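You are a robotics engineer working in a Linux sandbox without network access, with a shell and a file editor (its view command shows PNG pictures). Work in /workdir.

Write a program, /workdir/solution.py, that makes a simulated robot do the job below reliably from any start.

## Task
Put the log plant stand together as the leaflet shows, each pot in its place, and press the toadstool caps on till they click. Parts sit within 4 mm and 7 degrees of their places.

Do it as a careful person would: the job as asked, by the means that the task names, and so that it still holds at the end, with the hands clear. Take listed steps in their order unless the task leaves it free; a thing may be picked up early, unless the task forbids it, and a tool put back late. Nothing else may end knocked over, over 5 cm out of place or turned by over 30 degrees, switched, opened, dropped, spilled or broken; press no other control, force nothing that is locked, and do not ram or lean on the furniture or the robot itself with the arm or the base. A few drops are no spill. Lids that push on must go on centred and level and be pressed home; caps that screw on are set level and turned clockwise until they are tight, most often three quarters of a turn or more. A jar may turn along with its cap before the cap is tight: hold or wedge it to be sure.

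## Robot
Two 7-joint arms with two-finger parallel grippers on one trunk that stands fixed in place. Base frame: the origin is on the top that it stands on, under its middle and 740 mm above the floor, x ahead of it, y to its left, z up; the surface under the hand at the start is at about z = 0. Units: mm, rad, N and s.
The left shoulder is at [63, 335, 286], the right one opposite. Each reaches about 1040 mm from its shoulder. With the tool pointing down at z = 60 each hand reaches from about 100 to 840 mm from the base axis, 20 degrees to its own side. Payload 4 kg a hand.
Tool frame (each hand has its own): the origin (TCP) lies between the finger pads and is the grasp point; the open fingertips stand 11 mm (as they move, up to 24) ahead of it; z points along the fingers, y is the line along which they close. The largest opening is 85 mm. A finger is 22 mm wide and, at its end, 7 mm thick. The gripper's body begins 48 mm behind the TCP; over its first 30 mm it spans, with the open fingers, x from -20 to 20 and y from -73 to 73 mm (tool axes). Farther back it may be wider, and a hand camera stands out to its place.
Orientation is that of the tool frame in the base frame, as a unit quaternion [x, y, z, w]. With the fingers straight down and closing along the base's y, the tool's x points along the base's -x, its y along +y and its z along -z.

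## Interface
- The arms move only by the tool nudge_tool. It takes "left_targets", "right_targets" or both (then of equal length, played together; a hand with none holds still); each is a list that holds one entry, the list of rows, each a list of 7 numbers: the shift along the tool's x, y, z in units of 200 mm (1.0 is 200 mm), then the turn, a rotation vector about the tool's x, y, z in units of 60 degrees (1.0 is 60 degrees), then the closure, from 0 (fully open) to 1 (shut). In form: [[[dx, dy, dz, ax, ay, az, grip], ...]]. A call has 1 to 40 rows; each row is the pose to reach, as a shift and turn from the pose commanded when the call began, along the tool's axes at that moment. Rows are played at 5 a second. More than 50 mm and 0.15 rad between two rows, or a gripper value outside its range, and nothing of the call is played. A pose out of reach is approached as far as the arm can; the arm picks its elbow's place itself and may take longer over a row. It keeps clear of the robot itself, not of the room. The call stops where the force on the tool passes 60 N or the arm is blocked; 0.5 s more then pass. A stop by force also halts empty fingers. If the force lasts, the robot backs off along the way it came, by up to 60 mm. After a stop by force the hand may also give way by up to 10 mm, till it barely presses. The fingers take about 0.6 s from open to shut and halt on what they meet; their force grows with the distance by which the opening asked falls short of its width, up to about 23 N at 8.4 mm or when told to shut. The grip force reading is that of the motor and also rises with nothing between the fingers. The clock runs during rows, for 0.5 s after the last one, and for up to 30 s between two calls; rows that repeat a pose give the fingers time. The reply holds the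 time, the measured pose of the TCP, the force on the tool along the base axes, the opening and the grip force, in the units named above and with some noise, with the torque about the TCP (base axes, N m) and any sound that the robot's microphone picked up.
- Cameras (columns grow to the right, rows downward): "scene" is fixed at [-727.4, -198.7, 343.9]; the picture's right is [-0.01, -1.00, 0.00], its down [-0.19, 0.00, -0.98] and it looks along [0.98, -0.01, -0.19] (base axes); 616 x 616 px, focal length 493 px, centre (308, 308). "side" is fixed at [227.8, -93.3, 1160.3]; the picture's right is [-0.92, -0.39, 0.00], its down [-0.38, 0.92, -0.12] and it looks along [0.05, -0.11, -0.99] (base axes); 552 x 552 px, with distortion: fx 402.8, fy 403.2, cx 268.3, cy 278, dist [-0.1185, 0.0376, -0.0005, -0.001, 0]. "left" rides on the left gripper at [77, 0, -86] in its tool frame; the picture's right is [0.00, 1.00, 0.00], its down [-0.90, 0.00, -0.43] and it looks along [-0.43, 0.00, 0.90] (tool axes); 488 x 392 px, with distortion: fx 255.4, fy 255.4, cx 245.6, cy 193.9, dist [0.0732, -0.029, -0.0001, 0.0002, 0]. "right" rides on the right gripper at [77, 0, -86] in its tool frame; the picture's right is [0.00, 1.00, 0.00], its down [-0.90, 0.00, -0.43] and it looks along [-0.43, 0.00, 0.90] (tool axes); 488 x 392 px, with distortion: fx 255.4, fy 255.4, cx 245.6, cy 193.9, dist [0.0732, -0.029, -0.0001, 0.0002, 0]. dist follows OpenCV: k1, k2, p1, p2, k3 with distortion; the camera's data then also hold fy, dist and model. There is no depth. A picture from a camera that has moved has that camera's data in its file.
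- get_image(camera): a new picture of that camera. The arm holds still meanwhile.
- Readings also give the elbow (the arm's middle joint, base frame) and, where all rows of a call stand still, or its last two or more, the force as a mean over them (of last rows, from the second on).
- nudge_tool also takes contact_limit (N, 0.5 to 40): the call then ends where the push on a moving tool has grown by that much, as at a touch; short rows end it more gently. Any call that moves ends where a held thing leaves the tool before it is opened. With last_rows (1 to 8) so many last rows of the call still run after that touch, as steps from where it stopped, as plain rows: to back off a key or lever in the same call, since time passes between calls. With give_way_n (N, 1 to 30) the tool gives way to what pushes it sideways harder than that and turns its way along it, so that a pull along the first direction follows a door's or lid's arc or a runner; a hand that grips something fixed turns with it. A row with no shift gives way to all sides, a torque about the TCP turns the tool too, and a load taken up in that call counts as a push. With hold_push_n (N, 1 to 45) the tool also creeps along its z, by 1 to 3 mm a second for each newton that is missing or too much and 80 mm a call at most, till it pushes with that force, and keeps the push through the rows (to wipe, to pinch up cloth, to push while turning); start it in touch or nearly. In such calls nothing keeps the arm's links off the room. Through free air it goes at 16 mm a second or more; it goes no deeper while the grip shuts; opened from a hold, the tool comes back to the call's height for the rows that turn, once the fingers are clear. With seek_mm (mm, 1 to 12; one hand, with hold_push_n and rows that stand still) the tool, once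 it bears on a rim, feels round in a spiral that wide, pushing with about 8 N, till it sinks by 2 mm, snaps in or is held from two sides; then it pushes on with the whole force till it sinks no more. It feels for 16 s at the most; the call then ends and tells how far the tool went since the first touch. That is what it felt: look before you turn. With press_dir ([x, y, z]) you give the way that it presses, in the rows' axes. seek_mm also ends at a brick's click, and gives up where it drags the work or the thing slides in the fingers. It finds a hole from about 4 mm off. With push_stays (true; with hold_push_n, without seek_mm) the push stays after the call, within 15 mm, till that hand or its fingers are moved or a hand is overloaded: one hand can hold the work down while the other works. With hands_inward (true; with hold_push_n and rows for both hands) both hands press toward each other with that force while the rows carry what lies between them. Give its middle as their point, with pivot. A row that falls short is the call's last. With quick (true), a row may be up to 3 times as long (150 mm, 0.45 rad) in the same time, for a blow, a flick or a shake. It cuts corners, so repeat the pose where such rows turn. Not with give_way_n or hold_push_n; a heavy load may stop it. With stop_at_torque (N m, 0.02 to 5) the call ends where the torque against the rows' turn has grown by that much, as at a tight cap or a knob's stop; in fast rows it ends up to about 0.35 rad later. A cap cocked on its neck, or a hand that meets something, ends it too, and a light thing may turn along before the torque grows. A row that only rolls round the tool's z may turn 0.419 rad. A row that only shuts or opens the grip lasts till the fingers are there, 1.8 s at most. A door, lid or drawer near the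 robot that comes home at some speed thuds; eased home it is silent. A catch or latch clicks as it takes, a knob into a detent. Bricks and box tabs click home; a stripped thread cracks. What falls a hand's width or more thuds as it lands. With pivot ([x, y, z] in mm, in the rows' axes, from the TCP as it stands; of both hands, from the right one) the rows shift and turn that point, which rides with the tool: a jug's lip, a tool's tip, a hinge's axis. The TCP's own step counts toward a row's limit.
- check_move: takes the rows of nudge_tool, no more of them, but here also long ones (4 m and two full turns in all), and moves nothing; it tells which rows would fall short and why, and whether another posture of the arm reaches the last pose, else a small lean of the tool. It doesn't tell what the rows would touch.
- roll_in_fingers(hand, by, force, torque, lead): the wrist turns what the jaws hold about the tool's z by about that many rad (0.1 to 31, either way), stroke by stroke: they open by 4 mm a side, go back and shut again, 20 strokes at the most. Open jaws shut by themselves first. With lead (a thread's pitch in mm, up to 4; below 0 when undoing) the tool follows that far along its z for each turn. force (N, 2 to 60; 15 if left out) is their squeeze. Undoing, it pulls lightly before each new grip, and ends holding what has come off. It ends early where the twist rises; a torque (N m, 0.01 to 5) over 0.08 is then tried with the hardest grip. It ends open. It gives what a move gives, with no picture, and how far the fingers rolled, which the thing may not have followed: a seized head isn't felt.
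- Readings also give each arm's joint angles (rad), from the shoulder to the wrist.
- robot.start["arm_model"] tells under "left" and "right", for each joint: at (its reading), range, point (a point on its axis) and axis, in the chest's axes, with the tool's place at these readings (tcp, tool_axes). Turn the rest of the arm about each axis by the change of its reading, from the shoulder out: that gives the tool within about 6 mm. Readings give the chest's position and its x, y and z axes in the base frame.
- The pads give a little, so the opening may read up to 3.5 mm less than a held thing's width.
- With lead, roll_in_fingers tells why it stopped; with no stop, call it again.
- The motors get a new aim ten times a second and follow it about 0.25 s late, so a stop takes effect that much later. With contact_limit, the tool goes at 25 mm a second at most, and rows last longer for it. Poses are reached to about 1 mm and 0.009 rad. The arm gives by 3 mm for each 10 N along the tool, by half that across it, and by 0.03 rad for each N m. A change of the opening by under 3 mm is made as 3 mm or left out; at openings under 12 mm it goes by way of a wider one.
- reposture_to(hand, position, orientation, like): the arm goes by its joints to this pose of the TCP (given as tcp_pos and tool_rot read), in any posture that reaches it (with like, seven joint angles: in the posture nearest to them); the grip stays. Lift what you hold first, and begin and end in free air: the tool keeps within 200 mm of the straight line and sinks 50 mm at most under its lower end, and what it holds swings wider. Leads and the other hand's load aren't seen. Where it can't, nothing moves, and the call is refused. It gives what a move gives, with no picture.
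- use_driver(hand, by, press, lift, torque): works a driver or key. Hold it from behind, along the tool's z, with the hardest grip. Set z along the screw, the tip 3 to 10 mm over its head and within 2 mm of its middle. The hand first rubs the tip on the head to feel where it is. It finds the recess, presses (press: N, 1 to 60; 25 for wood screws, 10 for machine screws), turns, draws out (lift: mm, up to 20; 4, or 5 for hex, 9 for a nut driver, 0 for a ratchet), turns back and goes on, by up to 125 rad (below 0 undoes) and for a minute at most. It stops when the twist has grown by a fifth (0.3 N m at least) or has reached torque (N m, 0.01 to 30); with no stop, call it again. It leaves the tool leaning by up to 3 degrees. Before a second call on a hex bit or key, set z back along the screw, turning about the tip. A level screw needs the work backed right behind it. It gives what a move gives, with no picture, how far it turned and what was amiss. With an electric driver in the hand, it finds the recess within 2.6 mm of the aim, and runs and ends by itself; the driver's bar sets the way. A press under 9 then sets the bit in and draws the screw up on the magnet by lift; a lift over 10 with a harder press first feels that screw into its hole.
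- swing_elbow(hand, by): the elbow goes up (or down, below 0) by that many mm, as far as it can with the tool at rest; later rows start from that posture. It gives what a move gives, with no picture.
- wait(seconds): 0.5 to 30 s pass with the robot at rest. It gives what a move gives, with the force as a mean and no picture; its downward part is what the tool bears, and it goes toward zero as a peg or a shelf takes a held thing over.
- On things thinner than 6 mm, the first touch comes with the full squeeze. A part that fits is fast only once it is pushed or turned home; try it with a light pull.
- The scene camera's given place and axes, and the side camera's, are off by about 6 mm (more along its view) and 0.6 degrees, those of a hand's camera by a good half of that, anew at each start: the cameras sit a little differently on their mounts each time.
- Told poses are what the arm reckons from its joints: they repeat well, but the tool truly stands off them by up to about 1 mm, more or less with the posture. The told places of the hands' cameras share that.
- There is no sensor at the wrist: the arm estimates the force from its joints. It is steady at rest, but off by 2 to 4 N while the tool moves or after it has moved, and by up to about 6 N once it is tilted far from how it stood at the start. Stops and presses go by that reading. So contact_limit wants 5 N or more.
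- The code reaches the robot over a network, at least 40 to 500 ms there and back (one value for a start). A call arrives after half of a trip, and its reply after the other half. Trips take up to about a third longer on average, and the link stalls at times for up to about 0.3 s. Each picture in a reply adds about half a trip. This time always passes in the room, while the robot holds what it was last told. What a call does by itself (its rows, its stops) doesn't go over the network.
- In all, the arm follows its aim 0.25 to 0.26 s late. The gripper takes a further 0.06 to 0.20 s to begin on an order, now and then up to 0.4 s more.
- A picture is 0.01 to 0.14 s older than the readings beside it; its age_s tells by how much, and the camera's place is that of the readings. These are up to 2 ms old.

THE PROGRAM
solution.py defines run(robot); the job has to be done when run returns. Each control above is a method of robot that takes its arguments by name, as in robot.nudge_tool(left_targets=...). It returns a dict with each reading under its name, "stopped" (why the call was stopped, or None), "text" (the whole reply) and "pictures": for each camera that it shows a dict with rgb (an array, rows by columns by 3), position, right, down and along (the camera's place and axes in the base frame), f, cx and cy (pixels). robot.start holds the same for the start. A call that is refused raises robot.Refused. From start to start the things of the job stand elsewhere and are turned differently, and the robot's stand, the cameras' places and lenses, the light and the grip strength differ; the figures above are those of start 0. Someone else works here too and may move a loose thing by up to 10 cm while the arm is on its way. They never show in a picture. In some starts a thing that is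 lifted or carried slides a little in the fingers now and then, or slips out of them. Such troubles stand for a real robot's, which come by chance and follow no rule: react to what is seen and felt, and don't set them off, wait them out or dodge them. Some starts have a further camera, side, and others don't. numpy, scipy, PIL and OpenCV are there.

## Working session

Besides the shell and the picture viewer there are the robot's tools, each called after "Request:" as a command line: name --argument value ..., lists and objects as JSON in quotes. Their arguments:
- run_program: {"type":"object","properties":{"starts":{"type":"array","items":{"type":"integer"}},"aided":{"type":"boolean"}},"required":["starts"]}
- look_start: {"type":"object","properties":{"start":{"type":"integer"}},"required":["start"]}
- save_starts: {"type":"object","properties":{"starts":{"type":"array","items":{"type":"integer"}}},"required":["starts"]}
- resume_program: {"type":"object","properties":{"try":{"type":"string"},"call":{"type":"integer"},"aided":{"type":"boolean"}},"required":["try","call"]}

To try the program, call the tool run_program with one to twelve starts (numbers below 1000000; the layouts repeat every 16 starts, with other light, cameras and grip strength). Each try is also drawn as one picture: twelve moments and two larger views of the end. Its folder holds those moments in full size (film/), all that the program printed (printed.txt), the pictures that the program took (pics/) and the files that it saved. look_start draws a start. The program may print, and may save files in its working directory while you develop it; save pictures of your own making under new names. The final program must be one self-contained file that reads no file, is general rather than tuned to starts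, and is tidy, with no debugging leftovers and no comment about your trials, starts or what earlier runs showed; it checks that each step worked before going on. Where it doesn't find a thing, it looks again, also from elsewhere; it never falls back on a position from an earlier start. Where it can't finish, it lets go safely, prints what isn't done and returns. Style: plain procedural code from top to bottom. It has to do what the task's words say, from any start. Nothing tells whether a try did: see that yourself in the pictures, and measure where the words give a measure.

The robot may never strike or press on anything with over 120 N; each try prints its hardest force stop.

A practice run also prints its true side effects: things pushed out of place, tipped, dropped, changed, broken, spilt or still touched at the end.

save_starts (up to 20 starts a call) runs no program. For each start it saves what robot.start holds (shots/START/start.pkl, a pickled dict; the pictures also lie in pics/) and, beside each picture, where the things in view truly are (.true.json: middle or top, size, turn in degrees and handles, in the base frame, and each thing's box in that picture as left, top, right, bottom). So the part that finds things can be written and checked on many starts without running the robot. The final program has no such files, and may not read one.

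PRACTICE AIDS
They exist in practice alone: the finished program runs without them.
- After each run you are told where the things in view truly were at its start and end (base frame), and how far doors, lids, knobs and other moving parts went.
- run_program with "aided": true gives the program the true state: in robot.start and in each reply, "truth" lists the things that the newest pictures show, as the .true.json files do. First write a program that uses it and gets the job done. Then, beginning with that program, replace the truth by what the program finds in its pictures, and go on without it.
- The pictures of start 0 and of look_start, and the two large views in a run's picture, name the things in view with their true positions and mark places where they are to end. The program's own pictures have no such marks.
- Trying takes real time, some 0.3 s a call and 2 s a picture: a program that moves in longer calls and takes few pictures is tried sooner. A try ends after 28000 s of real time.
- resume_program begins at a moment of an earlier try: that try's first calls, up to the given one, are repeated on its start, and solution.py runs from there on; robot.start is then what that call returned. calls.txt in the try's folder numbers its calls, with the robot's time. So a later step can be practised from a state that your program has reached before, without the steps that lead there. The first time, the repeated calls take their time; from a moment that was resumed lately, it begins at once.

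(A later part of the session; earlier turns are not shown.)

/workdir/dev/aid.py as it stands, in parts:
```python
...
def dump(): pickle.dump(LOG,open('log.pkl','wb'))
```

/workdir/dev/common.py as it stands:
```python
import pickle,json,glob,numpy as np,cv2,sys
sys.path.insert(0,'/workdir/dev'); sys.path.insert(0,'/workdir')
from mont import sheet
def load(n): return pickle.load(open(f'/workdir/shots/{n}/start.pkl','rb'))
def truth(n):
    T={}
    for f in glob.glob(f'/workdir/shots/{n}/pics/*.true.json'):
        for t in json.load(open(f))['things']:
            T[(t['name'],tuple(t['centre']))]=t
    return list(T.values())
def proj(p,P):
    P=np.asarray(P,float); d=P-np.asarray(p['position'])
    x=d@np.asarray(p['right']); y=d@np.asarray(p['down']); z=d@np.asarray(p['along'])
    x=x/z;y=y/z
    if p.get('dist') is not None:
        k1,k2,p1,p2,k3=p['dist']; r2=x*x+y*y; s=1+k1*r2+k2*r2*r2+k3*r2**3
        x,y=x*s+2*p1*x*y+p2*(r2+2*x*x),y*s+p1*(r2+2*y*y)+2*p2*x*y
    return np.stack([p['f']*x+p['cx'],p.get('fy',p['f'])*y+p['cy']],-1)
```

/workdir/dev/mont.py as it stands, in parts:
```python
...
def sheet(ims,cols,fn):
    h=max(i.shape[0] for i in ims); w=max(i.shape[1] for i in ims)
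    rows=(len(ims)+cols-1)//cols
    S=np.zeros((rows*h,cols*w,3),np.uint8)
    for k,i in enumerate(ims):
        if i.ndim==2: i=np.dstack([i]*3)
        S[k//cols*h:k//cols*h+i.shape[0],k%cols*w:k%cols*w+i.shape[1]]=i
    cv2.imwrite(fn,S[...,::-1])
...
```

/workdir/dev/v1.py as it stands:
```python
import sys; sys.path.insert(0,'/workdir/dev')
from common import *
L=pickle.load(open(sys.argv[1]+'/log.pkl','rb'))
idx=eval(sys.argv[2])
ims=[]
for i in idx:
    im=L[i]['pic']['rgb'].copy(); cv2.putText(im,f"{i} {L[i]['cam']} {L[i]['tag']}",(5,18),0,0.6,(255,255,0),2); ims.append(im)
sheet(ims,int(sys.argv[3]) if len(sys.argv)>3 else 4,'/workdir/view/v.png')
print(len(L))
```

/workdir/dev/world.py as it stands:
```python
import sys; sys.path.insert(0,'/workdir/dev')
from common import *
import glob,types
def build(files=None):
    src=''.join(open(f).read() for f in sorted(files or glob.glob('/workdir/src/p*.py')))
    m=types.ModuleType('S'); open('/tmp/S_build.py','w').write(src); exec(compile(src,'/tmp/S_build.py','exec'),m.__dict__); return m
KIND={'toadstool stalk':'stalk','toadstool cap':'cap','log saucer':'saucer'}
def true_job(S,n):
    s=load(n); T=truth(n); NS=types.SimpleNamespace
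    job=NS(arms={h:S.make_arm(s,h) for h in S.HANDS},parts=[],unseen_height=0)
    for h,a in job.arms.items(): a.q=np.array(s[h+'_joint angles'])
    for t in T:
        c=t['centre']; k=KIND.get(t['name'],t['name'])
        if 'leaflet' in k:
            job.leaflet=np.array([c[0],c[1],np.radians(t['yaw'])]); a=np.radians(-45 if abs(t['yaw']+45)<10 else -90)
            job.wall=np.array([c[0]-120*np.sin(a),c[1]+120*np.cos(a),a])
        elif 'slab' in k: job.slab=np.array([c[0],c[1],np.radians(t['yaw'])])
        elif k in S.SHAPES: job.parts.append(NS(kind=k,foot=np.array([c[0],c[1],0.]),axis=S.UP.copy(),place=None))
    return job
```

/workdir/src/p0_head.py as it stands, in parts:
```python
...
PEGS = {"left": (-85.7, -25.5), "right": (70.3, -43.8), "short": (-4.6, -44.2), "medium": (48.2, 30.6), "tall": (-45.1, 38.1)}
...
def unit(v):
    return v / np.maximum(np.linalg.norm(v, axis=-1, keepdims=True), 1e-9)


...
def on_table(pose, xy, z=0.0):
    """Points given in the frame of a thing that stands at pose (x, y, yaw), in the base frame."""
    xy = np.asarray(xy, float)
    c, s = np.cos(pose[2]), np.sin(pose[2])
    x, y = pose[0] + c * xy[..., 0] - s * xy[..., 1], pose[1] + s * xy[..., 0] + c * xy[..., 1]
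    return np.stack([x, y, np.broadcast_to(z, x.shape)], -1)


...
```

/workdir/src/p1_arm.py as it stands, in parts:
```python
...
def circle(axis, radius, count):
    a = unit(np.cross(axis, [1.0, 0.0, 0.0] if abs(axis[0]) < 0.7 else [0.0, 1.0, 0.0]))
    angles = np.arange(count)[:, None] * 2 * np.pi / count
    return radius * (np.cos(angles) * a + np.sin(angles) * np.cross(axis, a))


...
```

Request:
run_program --starts '[0,1,5,6,7,8]' --aided true

```text
start 0: the program ran to its end; ended at 480 s after 304 calls; force stops 0; side effects: none; picture: runs/009_start0/film.png
truly, at the start (base frame, mm): trunk slab middle [328.0, -155.0, 22.0], turned -45.0 degrees; tall log middle [344.0, 26.0, 60.0], turned -74.0 degrees; log saucer middle [295.0, -330.0, 11.0], turned -110.0 degrees; orange pot middle [537.0, -198.0, 25.0], turned 21.0 degrees; medium log middle [-6.0, 142.0, 42.0], turned 146.0 degrees; log saucer middle [404.0, -348.0, 11.0], turned -45.0 degrees; white pot middle [470.0, -549.0, 25.0], turned 44.0 degrees; short log middle [113.0, 184.0, 25.0], turned -134.0 degrees; log saucer middle [352.0, -474.0, 11.0], turned -14.0 degrees; blue pot middle [499.0, -297.0, 25.0], turned -47.0 degrees; toadstool stalk middle [285.0, 131.0, 22.0], turned 140.0 degrees; toadstool stalk middle [456.0, -57.0, 22.0], turned 43.0 degrees; toadstool cap middle [278.0, 52.0, 10.0], turned 56.0 degrees; toadstool cap middle [201.0, -1.0, 10.0], turned -153.0 degrees; plant stand leaflet middle [570.0, 23.0, 133.0], turned -45.0 degrees
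truly, at the end (base frame, mm): trunk slab middle [328.0, -155.0, 22.0], turned -45.0 degrees; tall log middle [323.0, -96.0, 87.0], turned -88.0 degrees; log saucer middle [295.0, -330.0, 11.0], turned -110.0 degrees; orange pot middle [324.0, -96.0, 176.0], turned 52.0 degrees; medium log middle [384.0, -167.0, 69.0], turned 56.0 degrees; log saucer middle [384.0, -167.0, 113.0], turned 15.0 degrees; white pot middle [383.0, -168.0, 141.0], turned 118.0 degrees; short log middle [294.0, -183.0, 52.0], turned -104.0 degrees; log saucer middle [323.0, -96.0, 148.0], turned 91.0 degrees; blue pot middle [499.0, -297.0, 25.0], turned -47.0 degrees; toadstool stalk middle [347.0, -236.0, 49.0], turned 81.0 degrees; toadstool stalk middle [249.0, -113.0, 49.0], turned 22.0 degrees; toadstool cap middle [347.0, -236.0, 73.0], turned 57.0 degrees; toadstool cap middle [249.0, -113.0, 73.0], turned -123.0 degrees; plant stand leaflet middle [570.0, 23.0, 133.0], turned -45.0 degrees; medium cork ring middle [-85.0, 191.0, 8.0], turned -45.0 degrees

start 1: the program ran to its end; ended at 567 s after 345 calls; force stops 0; side effects: none; picture: runs/009_start1/film.png
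truly, at the start (base frame, mm): trunk slab middle [322.0, -192.0, 22.0], turned -90.0 degrees; tall log middle [142.0, -97.0, 60.0], turned -47.0 degrees; log saucer middle [174.0, -324.0, 11.0], turned 79.0 degrees; orange pot middle [340.0, -400.0, 25.0], turned 70.0 degrees; medium log middle [73.0, -133.0, 42.0], turned -102.0 degrees; log saucer middle [84.0, -521.0, 11.0], turned -117.0 degrees; white pot middle [173.0, -434.0, 25.0], turned 158.0 degrees; short log middle [237.0, -3.0, 25.0], turned -48.0 degrees; log saucer middle [352.0, -529.0, 11.0], turned -73.0 degrees; blue pot middle [479.0, -116.0, 25.0], turned 122.0 degrees; toadstool stalk middle [497.0, -194.0, 22.0], turned -76.0 degrees; toadstool stalk middle [168.0, -157.0, 22.0], turned -11.0 degrees; toadstool cap middle [287.0, 206.0, 10.0], turned 177.0 degrees; toadstool cap middle [518.0, 20.0, 10.0], turned 98.0 degrees; plant stand leaflet middle [625.0, -235.0, 133.0], turned -91.0 degrees
truly, at the end (base frame, mm): trunk slab middle [322.0, -192.0, 22.0], turned -90.0 degrees; tall log middle [361.0, -147.0, 87.0], turned -17.0 degrees; log saucer middle [352.0, -240.0, 113.0], turned 124.0 degrees; orange pot middle [360.0, -146.0, 176.0], turned 84.0 degrees; medium log middle [352.0, -240.0, 69.0], turned -72.0 degrees; log saucer middle [360.0, -147.0, 148.0], turned -132.0 degrees; white pot middle [352.0, -240.0, 141.0], turned 128.0 degrees; short log middle [279.0, -187.0, 52.0], turned -48.0 degrees; log saucer middle [278.0, -188.0, 78.0], turned -28.0 degrees; blue pot middle [278.0, -187.0, 106.0], turned 92.0 degrees; toadstool stalk middle [279.0, -262.0, 49.0], turned -107.0 degrees; toadstool stalk middle [297.0, -106.0, 49.0], turned -10.0 degrees; toadstool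 cap middle [279.0, -262.0, 73.0], turned -93.0 degrees; toadstool cap middle [297.0, -106.0, 73.0], turned 68.0 degrees; plant stand leaflet middle [625.0, -235.0, 133.0], turned -91.0 degrees

start 5: the program ran to its end; ended at 655 s after 364 calls; force stops 0; side effects: none; picture: runs/009_start5/film.png
truly, at the start (base frame, mm): trunk slab middle [222.0, -190.0, 22.0], turned -45.0 degrees; tall log middle [110.0, -33.0, 60.0], turned -109.0 degrees; log saucer middle [274.0, -404.0, 11.0], turned -168.0 degrees; orange pot middle [431.0, -291.0, 25.0], turned 162.0 degrees; medium log middle [62.0, -236.0, 42.0], turned -28.0 degrees; log saucer middle [355.0, -342.0, 11.0], turned 98.0 degrees; white pot middle [630.0, -290.0, 25.0], turned 108.0 degrees; short log middle [167.0, 64.0, 25.0], turned -153.0 degrees; log saucer middle [520.0, -480.0, 11.0], turned 62.0 degrees; blue pot middle [528.0, -310.0, 25.0], turned -163.0 degrees; toadstool stalk middle [176.0, -346.0, 22.0], turned 19.0 degrees; toadstool stalk middle [358.0, -128.0, 22.0], turned -87.0 degrees; toadstool cap middle [48.0, 80.0, 10.0], turned 123.0 degrees; toadstool cap middle [119.0, 193.0, 10.0], turned 91.0 degrees; plant stand leaflet middle [420.0, 32.0, 133.0], turned -46.0 degrees
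truly, at the end (base frame, mm): trunk slab middle [219.0, -188.0, 22.0], turned -47.0 degrees; tall log middle [216.0, -129.0, 87.0], turned -109.0 degrees; log saucer middle [275.0, -202.0, 113.0], turned 117.0 degrees; orange pot middle [216.0, -129.0, 176.0], turned -168.0 degrees; medium log middle [275.0, -203.0, 69.0], turned -58.0 degrees; log saucer middle [184.0, -215.0, 78.0], turned 68.0 degrees; white pot middle [274.0, -202.0, 141.0], turned 138.0 degrees; short log middle [184.0, -215.0, 52.0], turned -48.0 degrees; log saucer middle [217.0, -129.0, 148.0], turned 152.0 degrees; blue pot middle [184.0, -214.0, 106.0], turned 107.0 degrees; toadstool stalk middle [236.0, -269.0, 49.0], turned -9.0 degrees; toadstool stalk middle [142.0, -144.0, 49.0], turned -112.0 degrees; toadstool cap middle [236.0, -269.0, 73.0], turned 136.0 degrees; toadstool cap middle [142.0, -144.0, 73.0], turned -163.0 degrees; plant stand leaflet middle [420.0, 32.0, 133.0], turned -46.0 degrees

start 6: the program ran to its end; ended at 573 s after 360 calls; force stops 0; side effects: none; picture: runs/009_start6/film.png
truly, at the start (base frame, mm): trunk slab middle [289.0, -276.0, 22.0], turned -139.0 degrees; tall log middle [239.0, -119.0, 60.0], turned -68.0 degrees; log saucer middle [465.0, -376.0, 11.0], turned 7.0 degrees; orange pot middle [509.0, -283.0, 25.0], turned -147.0 degrees; medium log middle [214.0, 53.0, 42.0], turned -41.0 degrees; log saucer middle [345.0, -489.0, 11.0], turned 173.0 degrees; white pot middle [248.0, -578.0, 25.0], turned -169.0 degrees; short log middle [67.0, -89.0, 25.0], turned -42.0 degrees; log saucer middle [589.0, -585.0, 11.0], turned 111.0 degrees; blue pot middle [576.0, -395.0, 25.0], turned -97.0 degrees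; toadstool stalk middle [183.0, -28.0, 22.0], turned 40.0 degrees; toadstool stalk middle [344.0, -85.0, 22.0], turned 88.0 degrees; toadstool cap middle [93.0, 143.0, 10.0], turned -176.0 degrees; toadstool cap middle [146.0, -181.0, 10.0], turned -99.0 degrees; plant stand leaflet middle [505.0, -47.0, 133.0], turned -45.0 degrees
truly, at the end (base frame, mm): trunk slab middle [289.0, -276.0, 22.0], turned -139.0 degrees; tall log middle [348.0, -275.0, 87.0], turned -68.0 degrees; log saucer middle [273.0, -331.0, 113.0], turned -24.0 degrees; orange pot middle [348.0, -275.0, 176.0], turned -147.0 degrees; medium log middle [273.0, -331.0, 69.0], turned -72.0 degrees; log saucer middle [264.0, -240.0, 78.0], turned 173.0 degrees; white pot middle [273.0, -331.0, 141.0], turned -125.0 degrees; short log middle [264.0, -240.0, 52.0], turned 33.0 degrees; log saucer middle [348.0, -275.0, 148.0], turned 103.0 degrees; blue pot middle [263.0, -240.0, 106.0], turned 23.0 degrees; toadstool stalk middle [208.0, -290.0, 49.0], turned -170.0 degrees; toadstool stalk middle [337.0, -200.0, 49.0], turned 89.0 degrees; toadstool cap middle [208.0, -290.0, 73.0], turned -56.0 degrees; toadstool cap middle [337.0, -200.0, 73.0], turned -54.0 degrees; plant stand leaflet middle [505.0, -47.0, 133.0], turned -45.0 degrees

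start 7: the program ran to its end; ended at 556 s after 378 calls; force stops 0; side effects: none; picture: runs/009_start7/film.png
truly, at the start (base frame, mm): trunk slab middle [247.0, -142.0, 22.0], turned 33.0 degrees; tall log middle [239.0, 114.0, 60.0], turned 38.0 degrees; log saucer middle [356.0, -281.0, 11.0], turned -29.0 degrees; orange pot middle [488.0, -550.0, 25.0], turned -119.0 degrees; medium log middle [53.0, 172.0, 42.0], turned -141.0 degrees; log saucer middle [509.0, -182.0, 11.0], turned -78.0 degrees; white pot middle [519.0, -340.0, 25.0], turned -73.0 degrees; short log middle [107.0, 33.0, 25.0], turned -30.0 degrees; log saucer middle [659.0, -399.0, 11.0], turned -118.0 degrees; blue pot middle [659.0, -168.0, 25.0], turned 164.0 degrees; toadstool stalk middle [303.0, 83.0, 22.0], turned -137.0 degrees; toadstool stalk middle [119.0, 112.0, 22.0], turned -88.0 degrees; toadstool cap middle [100.0, -81.0, 10.0], turned 39.0 degrees; toadstool cap middle [175.0, 146.0, 10.0], turned -59.0 degrees; plant stand leaflet middle [497.0, 96.0, 133.0], turned -45.0 degrees
truly, at the end (base frame, mm): trunk slab middle [247.0, -143.0, 22.0], turned 32.0 degrees; tall log middle [189.0, -135.0, 87.0], turned 8.0 degrees; log saucer middle [266.0, -183.0, 78.0], turned -45.0 degrees; orange pot middle [188.0, -135.0, 176.0], turned -55.0 degrees; medium log middle [272.0, -92.0, 69.0], turned -141.0 degrees; log saucer middle [272.0, -91.0, 113.0], turned -46.0 degrees; white pot middle [357.0, -244.0, 21.0], turned 64.0 degrees; short log middle [266.0, -183.0, 52.0], turned -1.0 degrees; log saucer middle [189.0, -135.0, 148.0], turned -27.0 degrees; blue pot middle [267.0, -183.0, 106.0], turned -107.0 degrees; toadstool stalk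 middle [188.0, -211.0, 49.0], turned -56.0 degrees; toadstool stalk middle [329.0, -142.0, 49.0], turned -164.0 degrees; toadstool cap middle [188.0, -211.0, 73.0], turned 101.0 degrees; toadstool cap middle [329.0, -142.0, 73.0], turned -104.0 degrees; plant stand leaflet middle [497.0, 96.0, 133.0], turned -45.0 degrees

start 8: the program ran to its end; ended at 504 s after 366 calls; force stops 0; side effects: none; picture: runs/009_start8/film.png
truly, at the start (base frame, mm): trunk slab middle [306.0, -191.0, 22.0], turned -43.0 degrees; tall log middle [224.0, 171.0, 60.0], turned -75.0 degrees; log saucer middle [466.0, -347.0, 11.0], turned 12.0 degrees; orange pot middle [487.0, -164.0, 25.0], turned 167.0 degrees; medium log middle [83.0, 56.0, 42.0], turned -156.0 degrees; log saucer middle [602.0, -250.0, 11.0], turned -134.0 degrees; white pot middle [728.0, -358.0, 25.0], turned -92.0 degrees; short log middle [132.0, -14.0, 25.0], turned -10.0 degrees; log saucer middle [399.0, -539.0, 11.0], turned 115.0 degrees; blue pot middle [292.0, -428.0, 25.0], turned -77.0 degrees; toadstool stalk middle [69.0, 219.0, 22.0], turned 12.0 degrees; toadstool stalk middle [218.0, -35.0, 22.0], turned 60.0 degrees; toadstool cap middle [258.0, -348.0, 10.0], turned 100.0 degrees; toadstool cap middle [146.0, -124.0, 10.0], turned 51.0 degrees; plant stand leaflet middle [505.0, 24.0, 133.0], turned -45.0 degrees
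truly, at the end (base frame, mm): trunk slab middle [304.0, -189.0, 22.0], turned -45.0 degrees; tall log middle [299.0, -130.0, 87.0], turned -105.0 degrees; log saucer middle [270.0, -217.0, 78.0], turned -33.0 degrees; orange pot middle [298.0, -130.0, 176.0], turned -164.0 degrees; medium log middle [360.0, -201.0, 69.0], turned 159.0 degrees; log saucer middle [360.0, -201.0, 113.0], turned -104.0 degrees; white pot middle [360.0, -201.0, 141.0], turned -2.0 degrees; short log middle [269.0, -217.0, 52.0], turned -12.0 degrees; log saucer middle [298.0, -130.0, 148.0], turned -170.0 degrees; blue pot middle [269.0, -216.0, 106.0], turned -32.0 degrees; toadstool stalk middle [323.0, -269.0, 49.0], turned 125.0 degrees; toadstool stalk middle [225.0, -147.0, 49.0], turned 59.0 degrees; toadstool cap middle [323.0, -269.0, 73.0], turned 90.0 degrees; toadstool cap middle [225.0, -147.0, 73.0], turned 64.0 degrees; plant stand leaflet middle [505.0, 24.0, 133.0], turned -45.0 degrees; medium cork ring middle [-120.0, 156.0, 8.0], turned -45.0 degrees
```

```bash
cd /workdir; for s in 0 1 5 6 7 8; do echo == $s; grep -E '^(INHAND|DROP|TOUCH|SEEK|PRESS|FAILED|MOVED|REFUSED)' runs/009_start$s/printed.txt | python3 -c "
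import sys,re
for l in sys.stdin:
    l=l.strip()
    if l.startswith(('INHAND','TOUCH')):
        v=[float(x) for x in re.findall(r'-?\d+\.?\d*',l)]
        if max(map(abs,v))<1.7: continue
    if l.startswith('SEEK'): l=re.sub(r'\[\".*?\", ','',l)[:120]
    print(l[:330])
"; done
```

```text
== 0
TOUCH cap [ 0.3 -0.8  6.4]
SEEK [ 0.4 -0.2 -0.5] 'the left tool went since the first touch: [-0.2, 0.3, -1.5]']
PRESS 12 [ 0.2 -0.3 -0.7] 38.9 False
PRESS 16 [ 0.3 -0.6 -0.8] 38.9 False
PRESS 20 [ 0.5 -0.8 -4.3] 38.3 False
PRESS 25 [  1.1  -0.9 -17.7] 37.5 False
PRESS 30 [  1.3  -0.1 -38.9] 39.7 True
TOUCH cap [ 0.4 -0.7  6.4]
SEEK [0.3 0.3 1.3] 'the left tool went since the first touch: [-0.2, 1.2, -5.2]', 'stopped in row 11 (left hand): it san
PRESS 12 [ 0.7 -0.3  1. ] 38.1 False
PRESS 16 [ 0.9 -0.5  0.8] 38.1 False
PRESS 20 [ 0.8 -0.5 -0.3] 38.1 True
FAILED saucer short no free way for the left arm
MOVED white pot [ 470. -549.    0.] [ 471. -550.   25.]
INHAND orange pot [-0.8  1.7  0.5] 0
== 1
PRESS 12 [ 0.1 -0.7  1.2] 38.1 False
PRESS 16 [ 0.3 -0.8  1.1] 38.1 False
PRESS 20 [ 0.3 -0.8 -0.1] 38.1 True
PRESS 12 [ 0.7 -1.2  1.4] 38.4 False
PRESS 16 [ 0.6 -1.6  1.2] 38.4 False
PRESS 20 [ 0.4 -1.4  0. ] 38.4 True
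== 5
FAILED view -300 -540
FAILED view 0 -600
FAILED cal left 3
FAILED cal right 3
FAILED cal right 4
TOUCH cap [ 0.1 -0.2  6.6]
SEEK [ 3.1 -0.7  1.6] 'the right tool went since the first touch: [2.7, -0.8, 0.0]']
PRESS 12 [ 2.9 -0.7  1.5] 38.1 False
PRESS 16 [ 1.6 -0.8  0.3] 38.1 True
MOVED cap [48. 80.  0.] [108.  25.  10.]
TOUCH cap [ 0.3 -0.1  5.7]
SEEK [ 0.3 -0.9  0.5] 'the right tool went since the first touch: [-0.2, -0.7, -0.3]']
PRESS 12 [ 0.4 -0.9  0.5] 38.8 False
PRESS 16 [ 0.5 -0.8  0.4] 38.8 False
PRESS 20 [ 0.6 -0.6  0.1] 38.8 False
PRESS 25 [ 0.7 -0.  -0.7] 38.8 True
TOUCH short log [ 0.1  0.7 13. ]
SEEK [-4.8  4.6 -0.4] 'the left tool went since the first touch: [-4.7, 4.1, 0.0]']
== 6
FAILED view -430 -420
FAILED cal right 5
TOUCH cap [ 0.4 -0.1  6. ]
SEEK [-0.1  0.7  1.2] 'the left tool went since the first touch: [-0.6, 1.7, -5.2]', 'stopped in row 11 (left hand): it 
PRESS 12 [ 0.3 -0.   0.6] 38.4 False
PRESS 16 [-0.  -0.  -0.4] 38.4 True
PRESS 12 [ 0.6 -1.5  1.3] 38.4 False
PRESS 16 [ 0.7 -1.8  1.2] 38.4 False
PRESS 20 [ 0.1 -1.5  0.1] 38.4 True
DROP saucer stopped (right hand): the held thing left the tool; the commanded pose is now the measured one [ 575.2 -502.2  159.6]
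DROP landed {'name': 'log saucer', 'centre': [698.0, -630.0, 11.0], 'size': [58.0, 58.0, 22.0], 'yaw': 28.0, 'tilt': 0, 'foot_top_z': [0.0, 22.0]} [-76. 535.  11.]
== 7
FAILED view -300 -540
TOUCH stalk [-0.2  0.6  9.1]
SEEK [-1.4 -2.  -0.3] 'the right tool went since the first touch: [-1.0, -2.4, -0.1]', 'stopped in row 11 (right hand): 
PRESS 12 [ 0.2 -1.4  1.2] 38.1 False
PRESS 16 [ 0.2 -1.8  0.8] 38.1 False
PRESS 20 [ 0.  -1.5 -0.5] 38.1 True
TOUCH cap [1.1 0.3 6.6]
SEEK [0.1 0.4 0.9] 'the right tool went since the first touch: [-0.5, -0.4, -5.3]', 'stopped in row 9 (right hand): it s
PRESS 12 [0.6 0.7 0.5] 37.7 False
PRESS 16 [ 0.5  0.4 -0.2] 37.7 True
INHAND saucer [-0.  -0.8  6.1] 1
DROP saucer stopped in row 3 (right hand): the held thing left the tool; the commanded pose is now the measured one [ 659.5 -399.5  113.3]
DROP landed {'name': 'log saucer', 'centre': [666.0, -384.0, 11.0], 'size': [58.0, 58.0, 22.0], 'yaw': -117.0, 'tilt': 0, 'foot_top_z': [0.0, 22.0]} [ 228. -426.   11.]
DROP white pot stopped (right hand): the held thing left the tool; the commanded pose is now the measured one [ 431.2 -180.4  202.2]
DROP landed {'name': 'white pot', 'centre': [357.0, -244.0, 21.0], 'size': [44.0, 44.0, 50.0], 'yaw': 64.0, 'tilt': 78, 'foot_top_z': [-14.0, 57.0]} [  40. -144.   21.]
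FAILED white pot medium
DROP orange pot stopped in row 3 (right hand): the held thing left the tool; the commanded pose is now the measured one [ 488.  -550.3  134.6]
DROP landed {'name': 'orange pot', 'centre': [504.0, -538.0, 25.0], 'size': [44.0, 44.0, 50.0], 'yaw': -130.0, 'tilt': 0, 'foot_top_z': [0.0, 50.0]} [   9. -471.   25.]
== 8
PRESS 12 [ 0.1 -0.6  1.2] 38.1 False
PRESS 16 [-0.  -1.   0.9] 38.1 False
PRESS 20 [-0.2 -0.6 -0.1] 38.1 True
TOUCH cap [ 0.2 -0.1  5.3]
SEEK [ 0.8 -0.2 -0.2] 'the left tool went since the first touch: [0.3, 0.7, -5.9]', 'heard: snap', 'stopped in row 11 (l
PRESS 12 [ 0.9 -0.6 -0.3] 38.4 False
PRESS 16 [ 0.8 -1.1 -0.3] 38.4 False
PRESS 20 [ 1.  -1.5  0. ] 38.4 False
PRESS 25 [ 1.5 -2.6 -3.7] 37.5 False
PRESS 30 [ 1.2 -3.1 -4.9] 37.2 False
TOUCH short log [ 0.8  0.9 13.3]
SEEK [-4.3  4.4 -0.4] 'the left tool went since the first touch: [-4.6, 3.7, -0.4]']
```

```bash
cd /workdir
python3 dev/v1.py runs/009_start7 "list(range(0,19))+[19]" 5
```

```text
112
```

View /workdir/view/v.png

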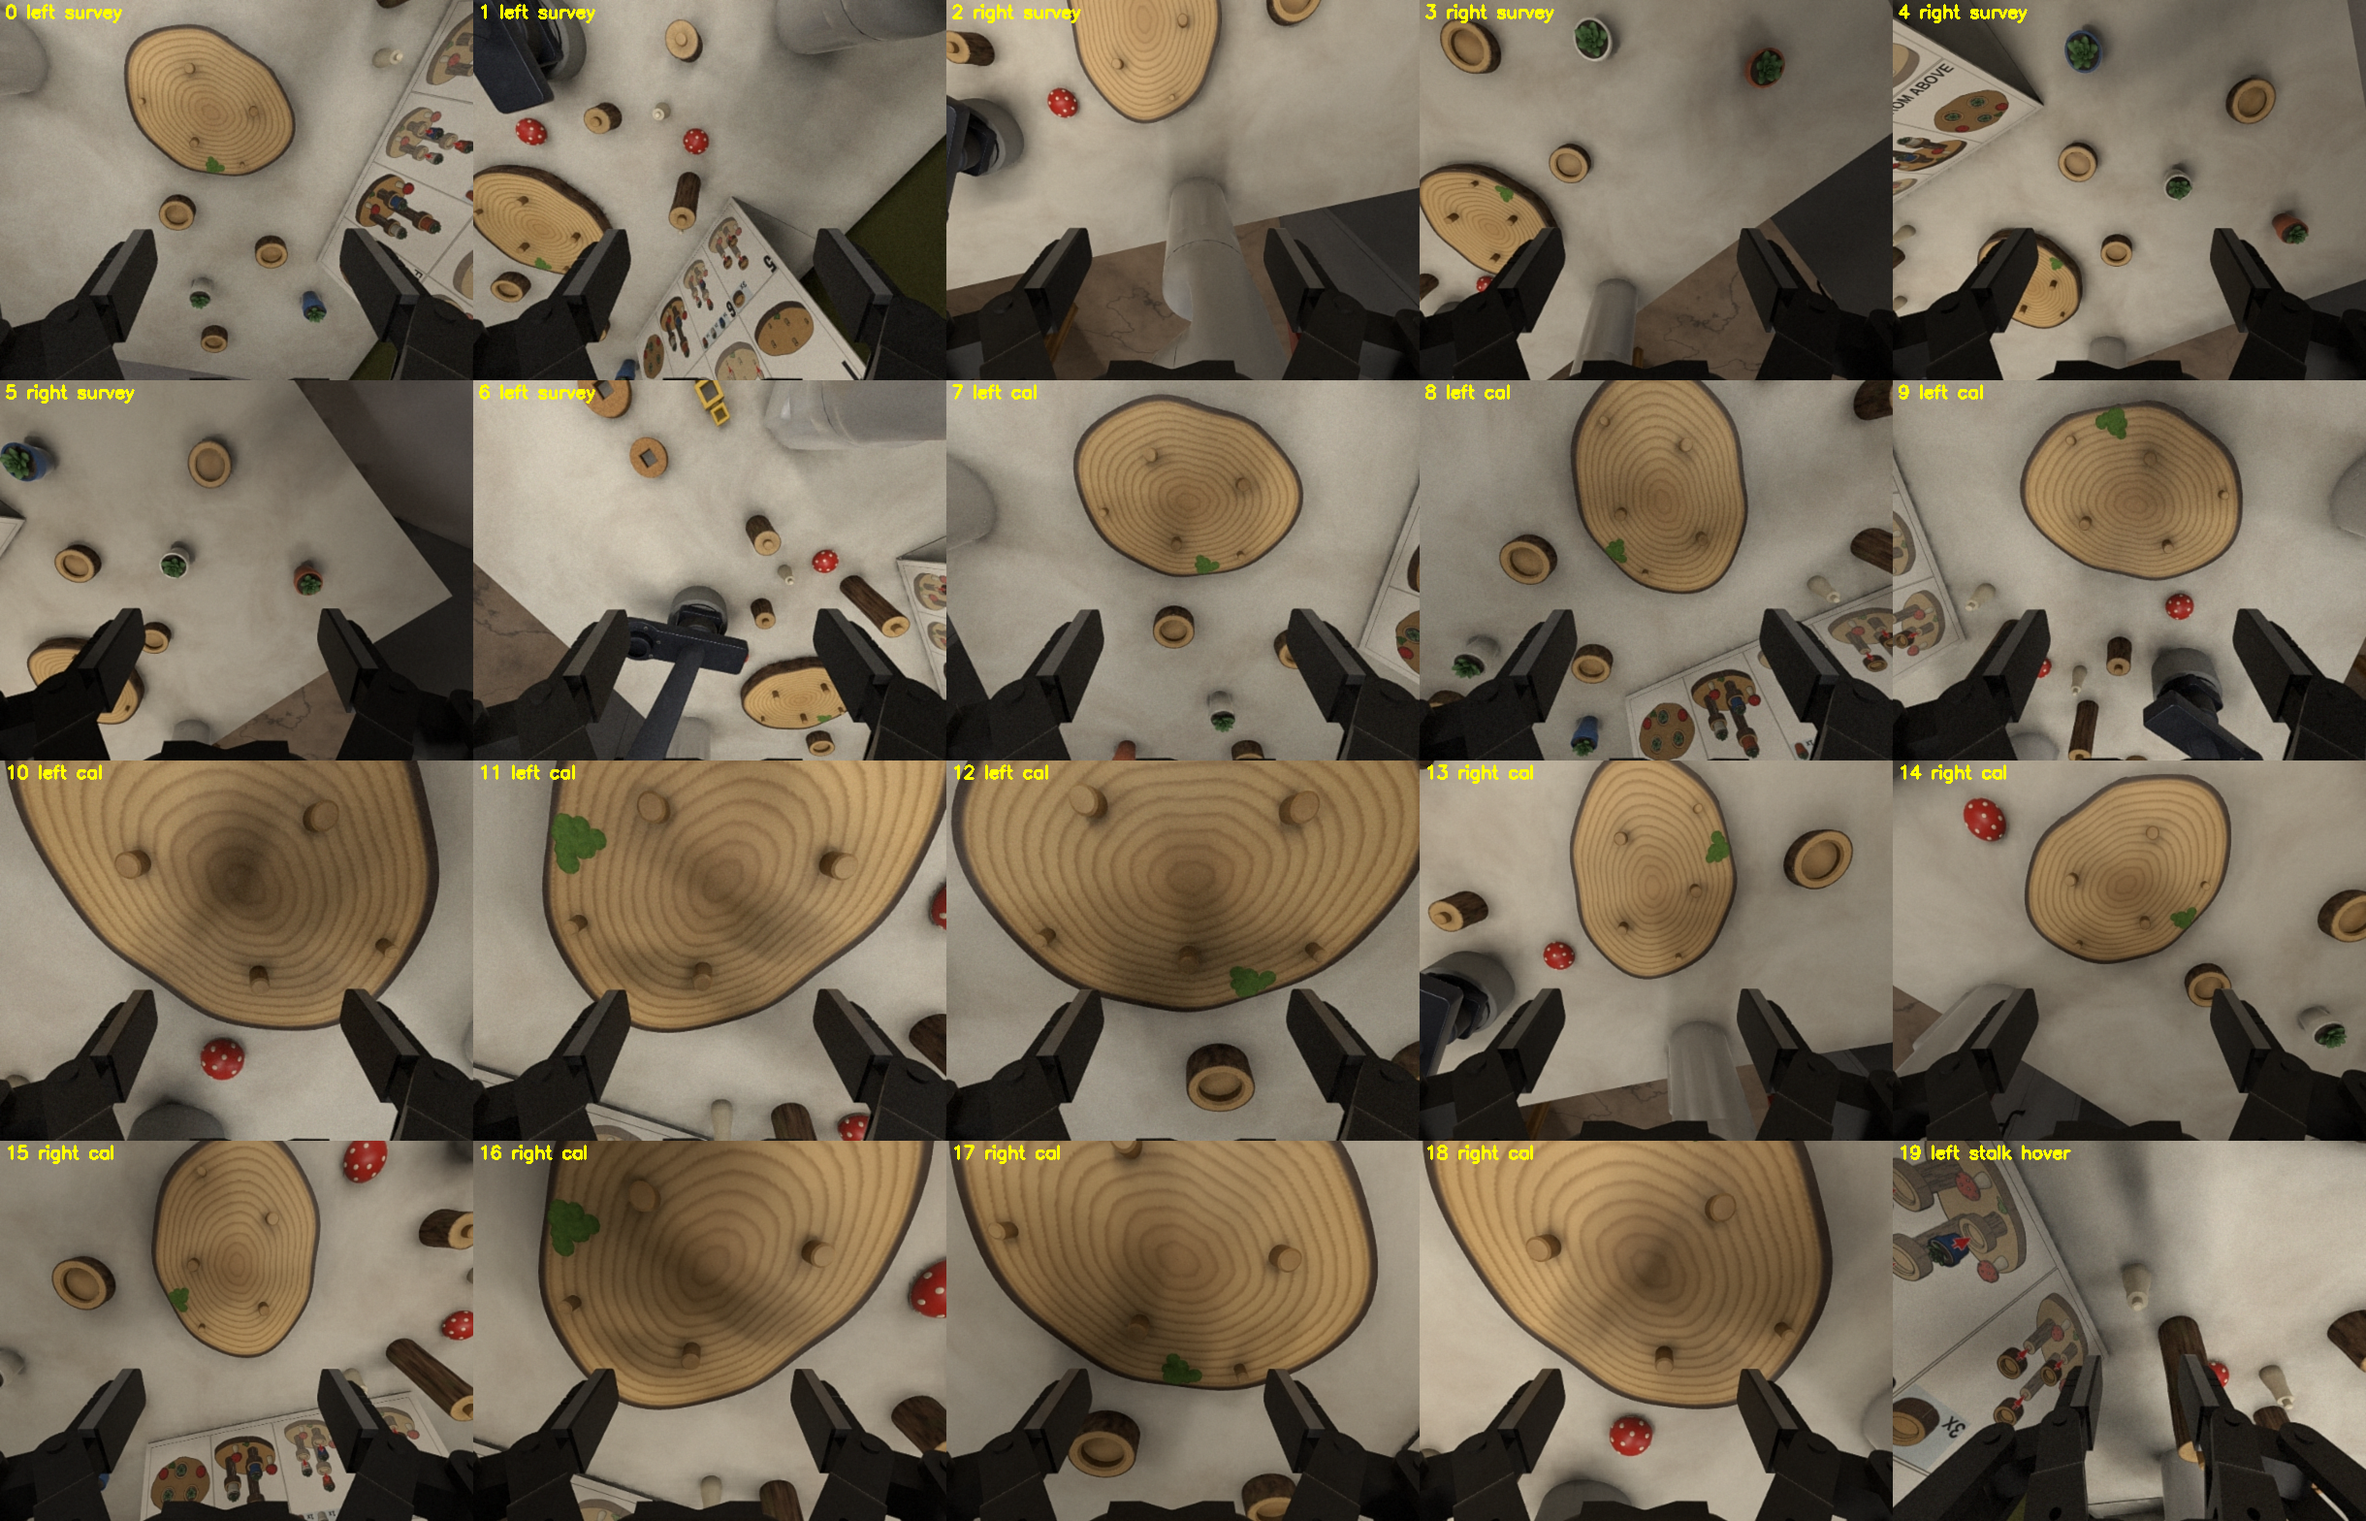

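```bash
cd /workdir && cat > src/p3a_view.py <<'E'


# ---------------------------------------------------------------- pictures

def make_view(picture):
    view = SimpleNamespace(
        rgb=picture["rgb"].astype(np.float32), told_eye=np.array(picture["position"], float),
        told_axes=np.column_stack([picture["right"], picture["down"], picture["along"]]),
        focal=np.array([picture["f"], picture.get("fy") or picture["f"]]), centre=np.array([picture["cx"], picture["cy"]]),
        dist=np.zeros(5) if picture.get("dist") is None else np.array(picture["dist"]))
    return remount(view, np.zeros(6))


def remount(view, mount):
    """Corrects the camera's told place by a shift and a turn along its own axes."""
    view.eye = view.told_eye + view.told_axes @ mount[:3]
    view.axes = view.told_axes @ Rotation.from_rotvec(mount[3:]).as_matrix()
    return view


def project(view, points):
    """The pixels that show these points; points behind the camera land outside the picture."""
    seen = (points - view.eye) @ view.axes
    depth = np.maximum(seen[..., 2], np.hypot(seen[..., 0], seen[..., 1]) / 1.5 + 1e-6)
    x, y = seen[..., 0] / depth, seen[..., 1] / depth
    k1, k2, p1, p2, k3 = view.dist
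    r2 = x * x + y * y
    gain = 1 + r2 * (k1 + r2 * (k2 + r2 * k3))
    return np.stack([x * gain + 2 * p1 * x * y + p2 * (r2 + 2 * x * x),
                     y * gain + 2 * p2 * x * y + p1 * (r2 + 2 * y * y)], -1) * view.focal + view.centre


def pick(image, pixels):
    """The image's values between its pixels; zero outside of it."""
    flat = pixels.reshape(-1, 2).astype(np.float32)
    padded = np.vstack([flat, np.zeros((-len(flat) % 256 or 256, 2), np.float32)]).reshape(-1, 256, 2)
    values = cv2.remap(image, padded, None, cv2.INTER_LINEAR)
    return values.reshape(-1, *image.shape[2:])[:len(flat)].reshape(pixels.shape[:-1] + image.shape[2:])
E
cat > dev/data.py <<'E'
import sys; sys.path.insert(0,'/workdir/dev')
from world import *
from scipy.spatial.transform import Rotation
from scipy.optimize import least_squares
NS=types.SimpleNamespace
def log(run): return pickle.load(open(f'/workdir/runs/{run}/log.pkl','rb'))
def slab_truth(e):
    for t in e['truth'] or []:
        if 'slab' in t['name']: return np.array([*t['centre'][:2],np.radians(t['yaw'])])
RUNS=['009_start%d'%n for n in (0,1,5,6,7,8)]
E
cat > dev/o1.py <<'E'
from data import *
S=build()
for run in RUNS+['008_start2','008_start3','008_start4']:
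    L=log(run)
    for cam in ('left','right'):
        out=[]
        for e in [e for e in L if e['cam']==cam][:12]:
            im=cv2.GaussianBlur(e['pic']['rgb'].astype(np.float32),(0,0),1.5)[:215]
            l=np.log(im+4); f=np.stack([l.mean(-1),l[...,0]-l[...,1],(l[...,0]+l[...,1])/2-l[...,2]],-1).reshape(-1,3)
            m=(np.abs(f[:,1])<0.15)&(np.abs(f[:,2]-0.05)<0.22)&(f[:,0]>4.2)
            out.append(np.median(f[m],0))
        out=np.array(out); print(run,cam,np.median(out,0).round(3),out.std(0).round(3), e['pic']['f'],e['pic'].get('fy'),e['pic']['rgb'].shape)
E
cd dev; python3 o1.py
```

```text
009_start0 left [4.771 0.04  0.109] [0.079 0.001 0.002] 255.4 255.4 (392, 488, 3)
009_start0 right [4.798 0.04  0.104] [0.094 0.003 0.004] 255.4 255.4 (392, 488, 3)
009_start1 left [5.018 0.081 0.114] [0.101 0.002 0.003] 255.4 255.4 (392, 488, 3)
009_start1 right [4.945 0.059 0.108] [0.198 0.005 0.007] 255.4 255.4 (392, 488, 3)
009_start5 left [4.889 0.098 0.18 ] [0.124 0.004 0.007] 255.4 255.4 (392, 488, 3)
009_start5 right [4.847 0.068 0.151] [0.126 0.002 0.004] 255.4 255.4 (392, 488, 3)
009_start6 left [4.916 0.073 0.138] [0.074 0.001 0.003] 255.4 255.4 (392, 488, 3)
009_start6 right [4.931 0.071 0.182] [0.101 0.003 0.003] 255.4 255.4 (392, 488, 3)
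009_start7 left [4.951 0.052 0.136] [0.176 0.002 0.005] 255.4 255.4 (392, 488, 3)
009_start7 right [4.897 0.068 0.166] [0.066 0.003 0.005] 255.4 255.4 (392, 488, 3)
009_start8 left [4.906 0.06  0.134] [0.062 0.003 0.002] 255.4 255.4 (392, 488, 3)
009_start8 right [4.835 0.07  0.152] [0.071 0.004 0.004] 255.4 255.4 (392, 488, 3)
008_start2 left [4.988 0.07  0.113] [0.088 0.001 0.003] 255.4 255.4 (392, 488, 3)
008_start2 right [5.105 0.027 0.062] [0.111 0.002 0.006] 255.4 255.4 (392, 488, 3)
008_start3 left [4.728 0.043 0.08 ] [0.056 0.002 0.003] 255.4 255.4 (392, 488, 3)
008_start3 right [4.858 0.036 0.061] [0.094 0.002 0.004] 255.4 255.4 (392, 488, 3)
008_start4 left [ 4.736 -0.007  0.084] [0.099 0.007 0.008] 255.4 255.4 (392, 488, 3)
008_start4 right [4.797 0.036 0.102] [0.096 0.006 0.011] 255.4 255.4 (392, 488, 3)
```

```bash
cd /workdir && cat > dev/o2.py <<'E'
from data import *
from scipy.interpolate import CubicSpline
S=build()
N=36; A=np.arange(N+1)*2*np.pi/N; T=np.arange(144)*2*np.pi/144
def outline(r):
    sp=CubicSpline(A,np.append(r,r[0]),bc_type='periodic'); P=sp(T)[:,None]*np.c_[np.cos(T),np.sin(T)]
    t=np.roll(P,-1,0)-np.roll(P,1,0); n=S.unit(np.c_[t[:,1],-t[:,0]]); return P,n
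def ref(L,cam):
    out=[]
    for e in [e for e in L if e['cam']==cam][:12]:
        im=cv2.GaussianBlur(e['pic']['rgb'].astype(np.float32),(0,0),1.5)[:215]
        l=np.log(im+4); f=np.stack([l.mean(-1),l[...,0]-l[...,1],(l[...,0]+l[...,1])/2-l[...,2]],-1).reshape(-1,3)
        m=(np.abs(f[:,1])<0.15)&(np.abs(f[:,2]-0.05)<0.22)&(f[:,0]>4.2)
        out.append(np.median(im.reshape(-1,3)[m],0))
    return np.median(out,0)
D=[]
for run in RUNS:
    L=log(run); d=NS(run=run,views=[],mount={c:np.zeros(6) for c in S.HANDS})
    W={c:ref(L,c) for c in S.HANDS}
    for e in L:
        if e['tag'] in('cal',):
            v=S.make_view(e['pic']); v.cam=e['cam']; b=v.rgb/W[v.cam]; v.warm=cv2.GaussianBlur(b[...,0]-b[...,2],(0,0),0.8).astype(np.float32)
            v.warm[225:]=0; d.views.append(v); d.truth=slab_truth(e)
    d.slab=d.truth.copy(); D.append(d)
r=1/np.hypot(np.cos(A[:-1])/112,np.sin(A[:-1])/83)
def edges(v,slab,P,n,reach):
    s=np.linspace(-reach-2,reach+2,int(8*(reach+2))+1)
    px=S.project(v,S.on_table(slab,P[:,None]+s[:,None]*n[:,None],27))
    prof=S.pick(v.warm,px); k=4
    g=prof[:,:-2*k]-prof[:,2*k:]; i=g.argmax(1); ii=np.clip(i,1,g.shape[1]-2); a=np.arange(len(P))
    # half level crossing
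    pos=s[k:-k][ii]
    w=np.maximum(g-0.5*g.max(1,keepdims=True),0)*(np.abs(s[k:-k]-pos[:,None])<2.5); pos=(w*s[k:-k]).sum(1)/(w.sum(1)+1e-9)
    inside=(px[...,0].min(1)>2)&(px[...,0].max(1)<485)&(px[...,1].min(1)>2)&(px[...,1].max(1)<220)
    ok=inside&(i==ii)&(g.max(1)>0.08)
    hit=S.project(v,S.on_table(slab,P+pos[:,None]*n,27)); t=np.c_[-n[:,1],n[:,0]]
    tang=S.unit(S.project(v,S.on_table(slab,P+pos[:,None]*n+t,27))-hit)
    return np.flatnonzero(ok),hit[ok],np.c_[-tang[:,1],tang[:,0]][ok]
for it,reach in enumerate((14,8,4,3,2,2)):
    P,n=outline(r)
    for d in D:
        for v in d.views: S.remount(v,d.mount[v.cam]); v.e=edges(v,d.slab,P,n,reach)
    def unpack(x):
        for k,d in enumerate(D):
            y=x[N+15*k:N+15*k+15]; d.slab=d.truth+y[:3]*[1,1,.01]; d.mount={'left':y[3:9]*[1,1,1,.003,.003,.003],'right':y[9:]*[1,1,1,.003,.003,.003]}
        return x[:N]
    def res(x,show=False):
        r=unpack(x); P,n=outline(r); out=[]
        for k,d in enumerate(D):
            y=x[N+15*k:N+15*k+15]; out+=[y[:3]/[.3,.3,.5]*0.5,y[3:]*0.1]
            per=[]
            for v in d.views:
                S.remount(v,d.mount[v.cam]); i,hit,nn=v.e
                e=((S.project(v,S.on_table(d.slab,P[i],27))-hit)*nn).sum(1); out.append(e); per.append('%.2f'%np.median(np.abs(e)))
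            if show: print(d.run,y[:3].round(2),y[3:9].round(1),y[9:].round(1),' '.join(per))
        return np.concatenate(out)
    x0=np.concatenate([r,np.zeros(15*len(D))]) if it==0 else x
    x=least_squares(res,x0,loss='soft_l1',f_scale=0.5 if it>1 else 2,max_nfev=15).x
    r=unpack(x); print(it,np.median(np.abs(res(x,it==5))))
print(r.round(1).tolist())
pickle.dump(dict(r=r,cal={d.run:(d.slab,d.mount) for d in D}),open('outline.pkl','wb'))
E
cd dev; time python3 o2.py
```

```text
0 0.6169441218937913
1 0.5962637236687411
2 0.5448838267003757
3 0.5503878541519913
4 0.5284121141754421
009_start0 [ 0.24  0.14 -7.52] [-2.2 -1.2 -8.2  0.1  1.2  1.2] [ 0.5  1.2  1.6  0.3 -1.3  7. ] 0.50 0.27 0.60 1.20 0.35 0.96 0.47 0.36 0.81 0.71 0.25 0.90
009_start1 [-0.08 -0.65  0.71] [  7.6   3.    4.5   0.5   4.4 -20.1] [  1.1   4.9   2.5   5.3   4.6 -18.6] 0.61 0.39 1.18 0.97 0.25 1.61 0.42 0.59 0.79 0.84 0.70 1.61
009_start5 [ 0.38 -0.83 -5.34] [ 0.   4.3  5.9  3.8  1.4 -0. ] [-6.9 -0.1 -5.2  1.3  7.2  2.5] 0.40 0.25 0.49 0.48 0.85 1.00 0.78 1.08 0.20
009_start6 [-0.2  -0.31  2.04] [  1.3  -6.6  -0.3  -2.5   5.2 -23.6] [ -7.1   1.    1.7  -0.1  11.7 -14.7] 0.32 0.21 0.29 0.27 0.24 0.69 1.30 0.67 1.39 1.02 0.63
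009_start7 [-0.05 -0.31 -2.71] [ -3.9   5.2   7.9   4.7   3.1 -10.4] [ 0.4 -1.8 -2.4 -4.1  7.2 -9.7] 0.48 0.41 0.89 0.30 0.65 2.03 0.56 0.63 1.33 0.61 1.09 0.78
009_start8 [-0.72  0.23  1.26] [  0.1  -1.9  -2.   -0.3   2.7 -23.4] [  2.9   0.6  -3.9   2.8   6.  -20.8] 0.16 0.29 0.40 0.69 0.86 0.23 0.21 0.36 0.65 0.31 0.90 0.30
5 0.5280266482863004
[110.2, 113.1, 112.9, 107.7, 101.1, 95.4, 91.9, 89.0, 85.0, 82.7, 83.5, 87.5, 92.5, 96.7, 100.6, 106.0, 111.4, 115.0, 113.8, 109.3, 104.8, 101.0, 96.8, 91.8, 87.0, 84.5, 84.0, 83.8, 83.2, 82.5, 85.6, 87.0, 91.4, 96.6, 100.1, 104.9]
real	0m43.704s
user	0m52.861s
sys	0m0.473s
```

```bash
cd /workdir && cat > dev/o3.py <<'E'
from data import *
S=build()
ims=[]
for run in RUNS:
    L=log(run)
    for cam in S.HANDS:
        e=[e for e in L if e['tag']=='cal' and e['cam']==cam][0]
        v=S.make_view(e['pic']); g=np.stack(np.meshgrid(np.arange(-130,130,.55),np.arange(100,-100,-.55)),-1)
        im=np.clip(S.pick(v.rgb,S.project(v,S.on_table(slab_truth(e),g,27)))*1.3,0,255).astype(np.uint8)
        cv2.putText(im,run[4:]+cam,(5,18),0,.6,(255,255,0),2)
        for p in S.PEGS.values(): cv2.circle(im,(int((p[0]+130)/.55),int((100-p[1])/.55)),3,(255,0,0),-1)
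        ims.append(im)
sheet(ims,4,'/workdir/view/v.png')
E
cd dev; python3 o3.py
```

```text
(no output)
```

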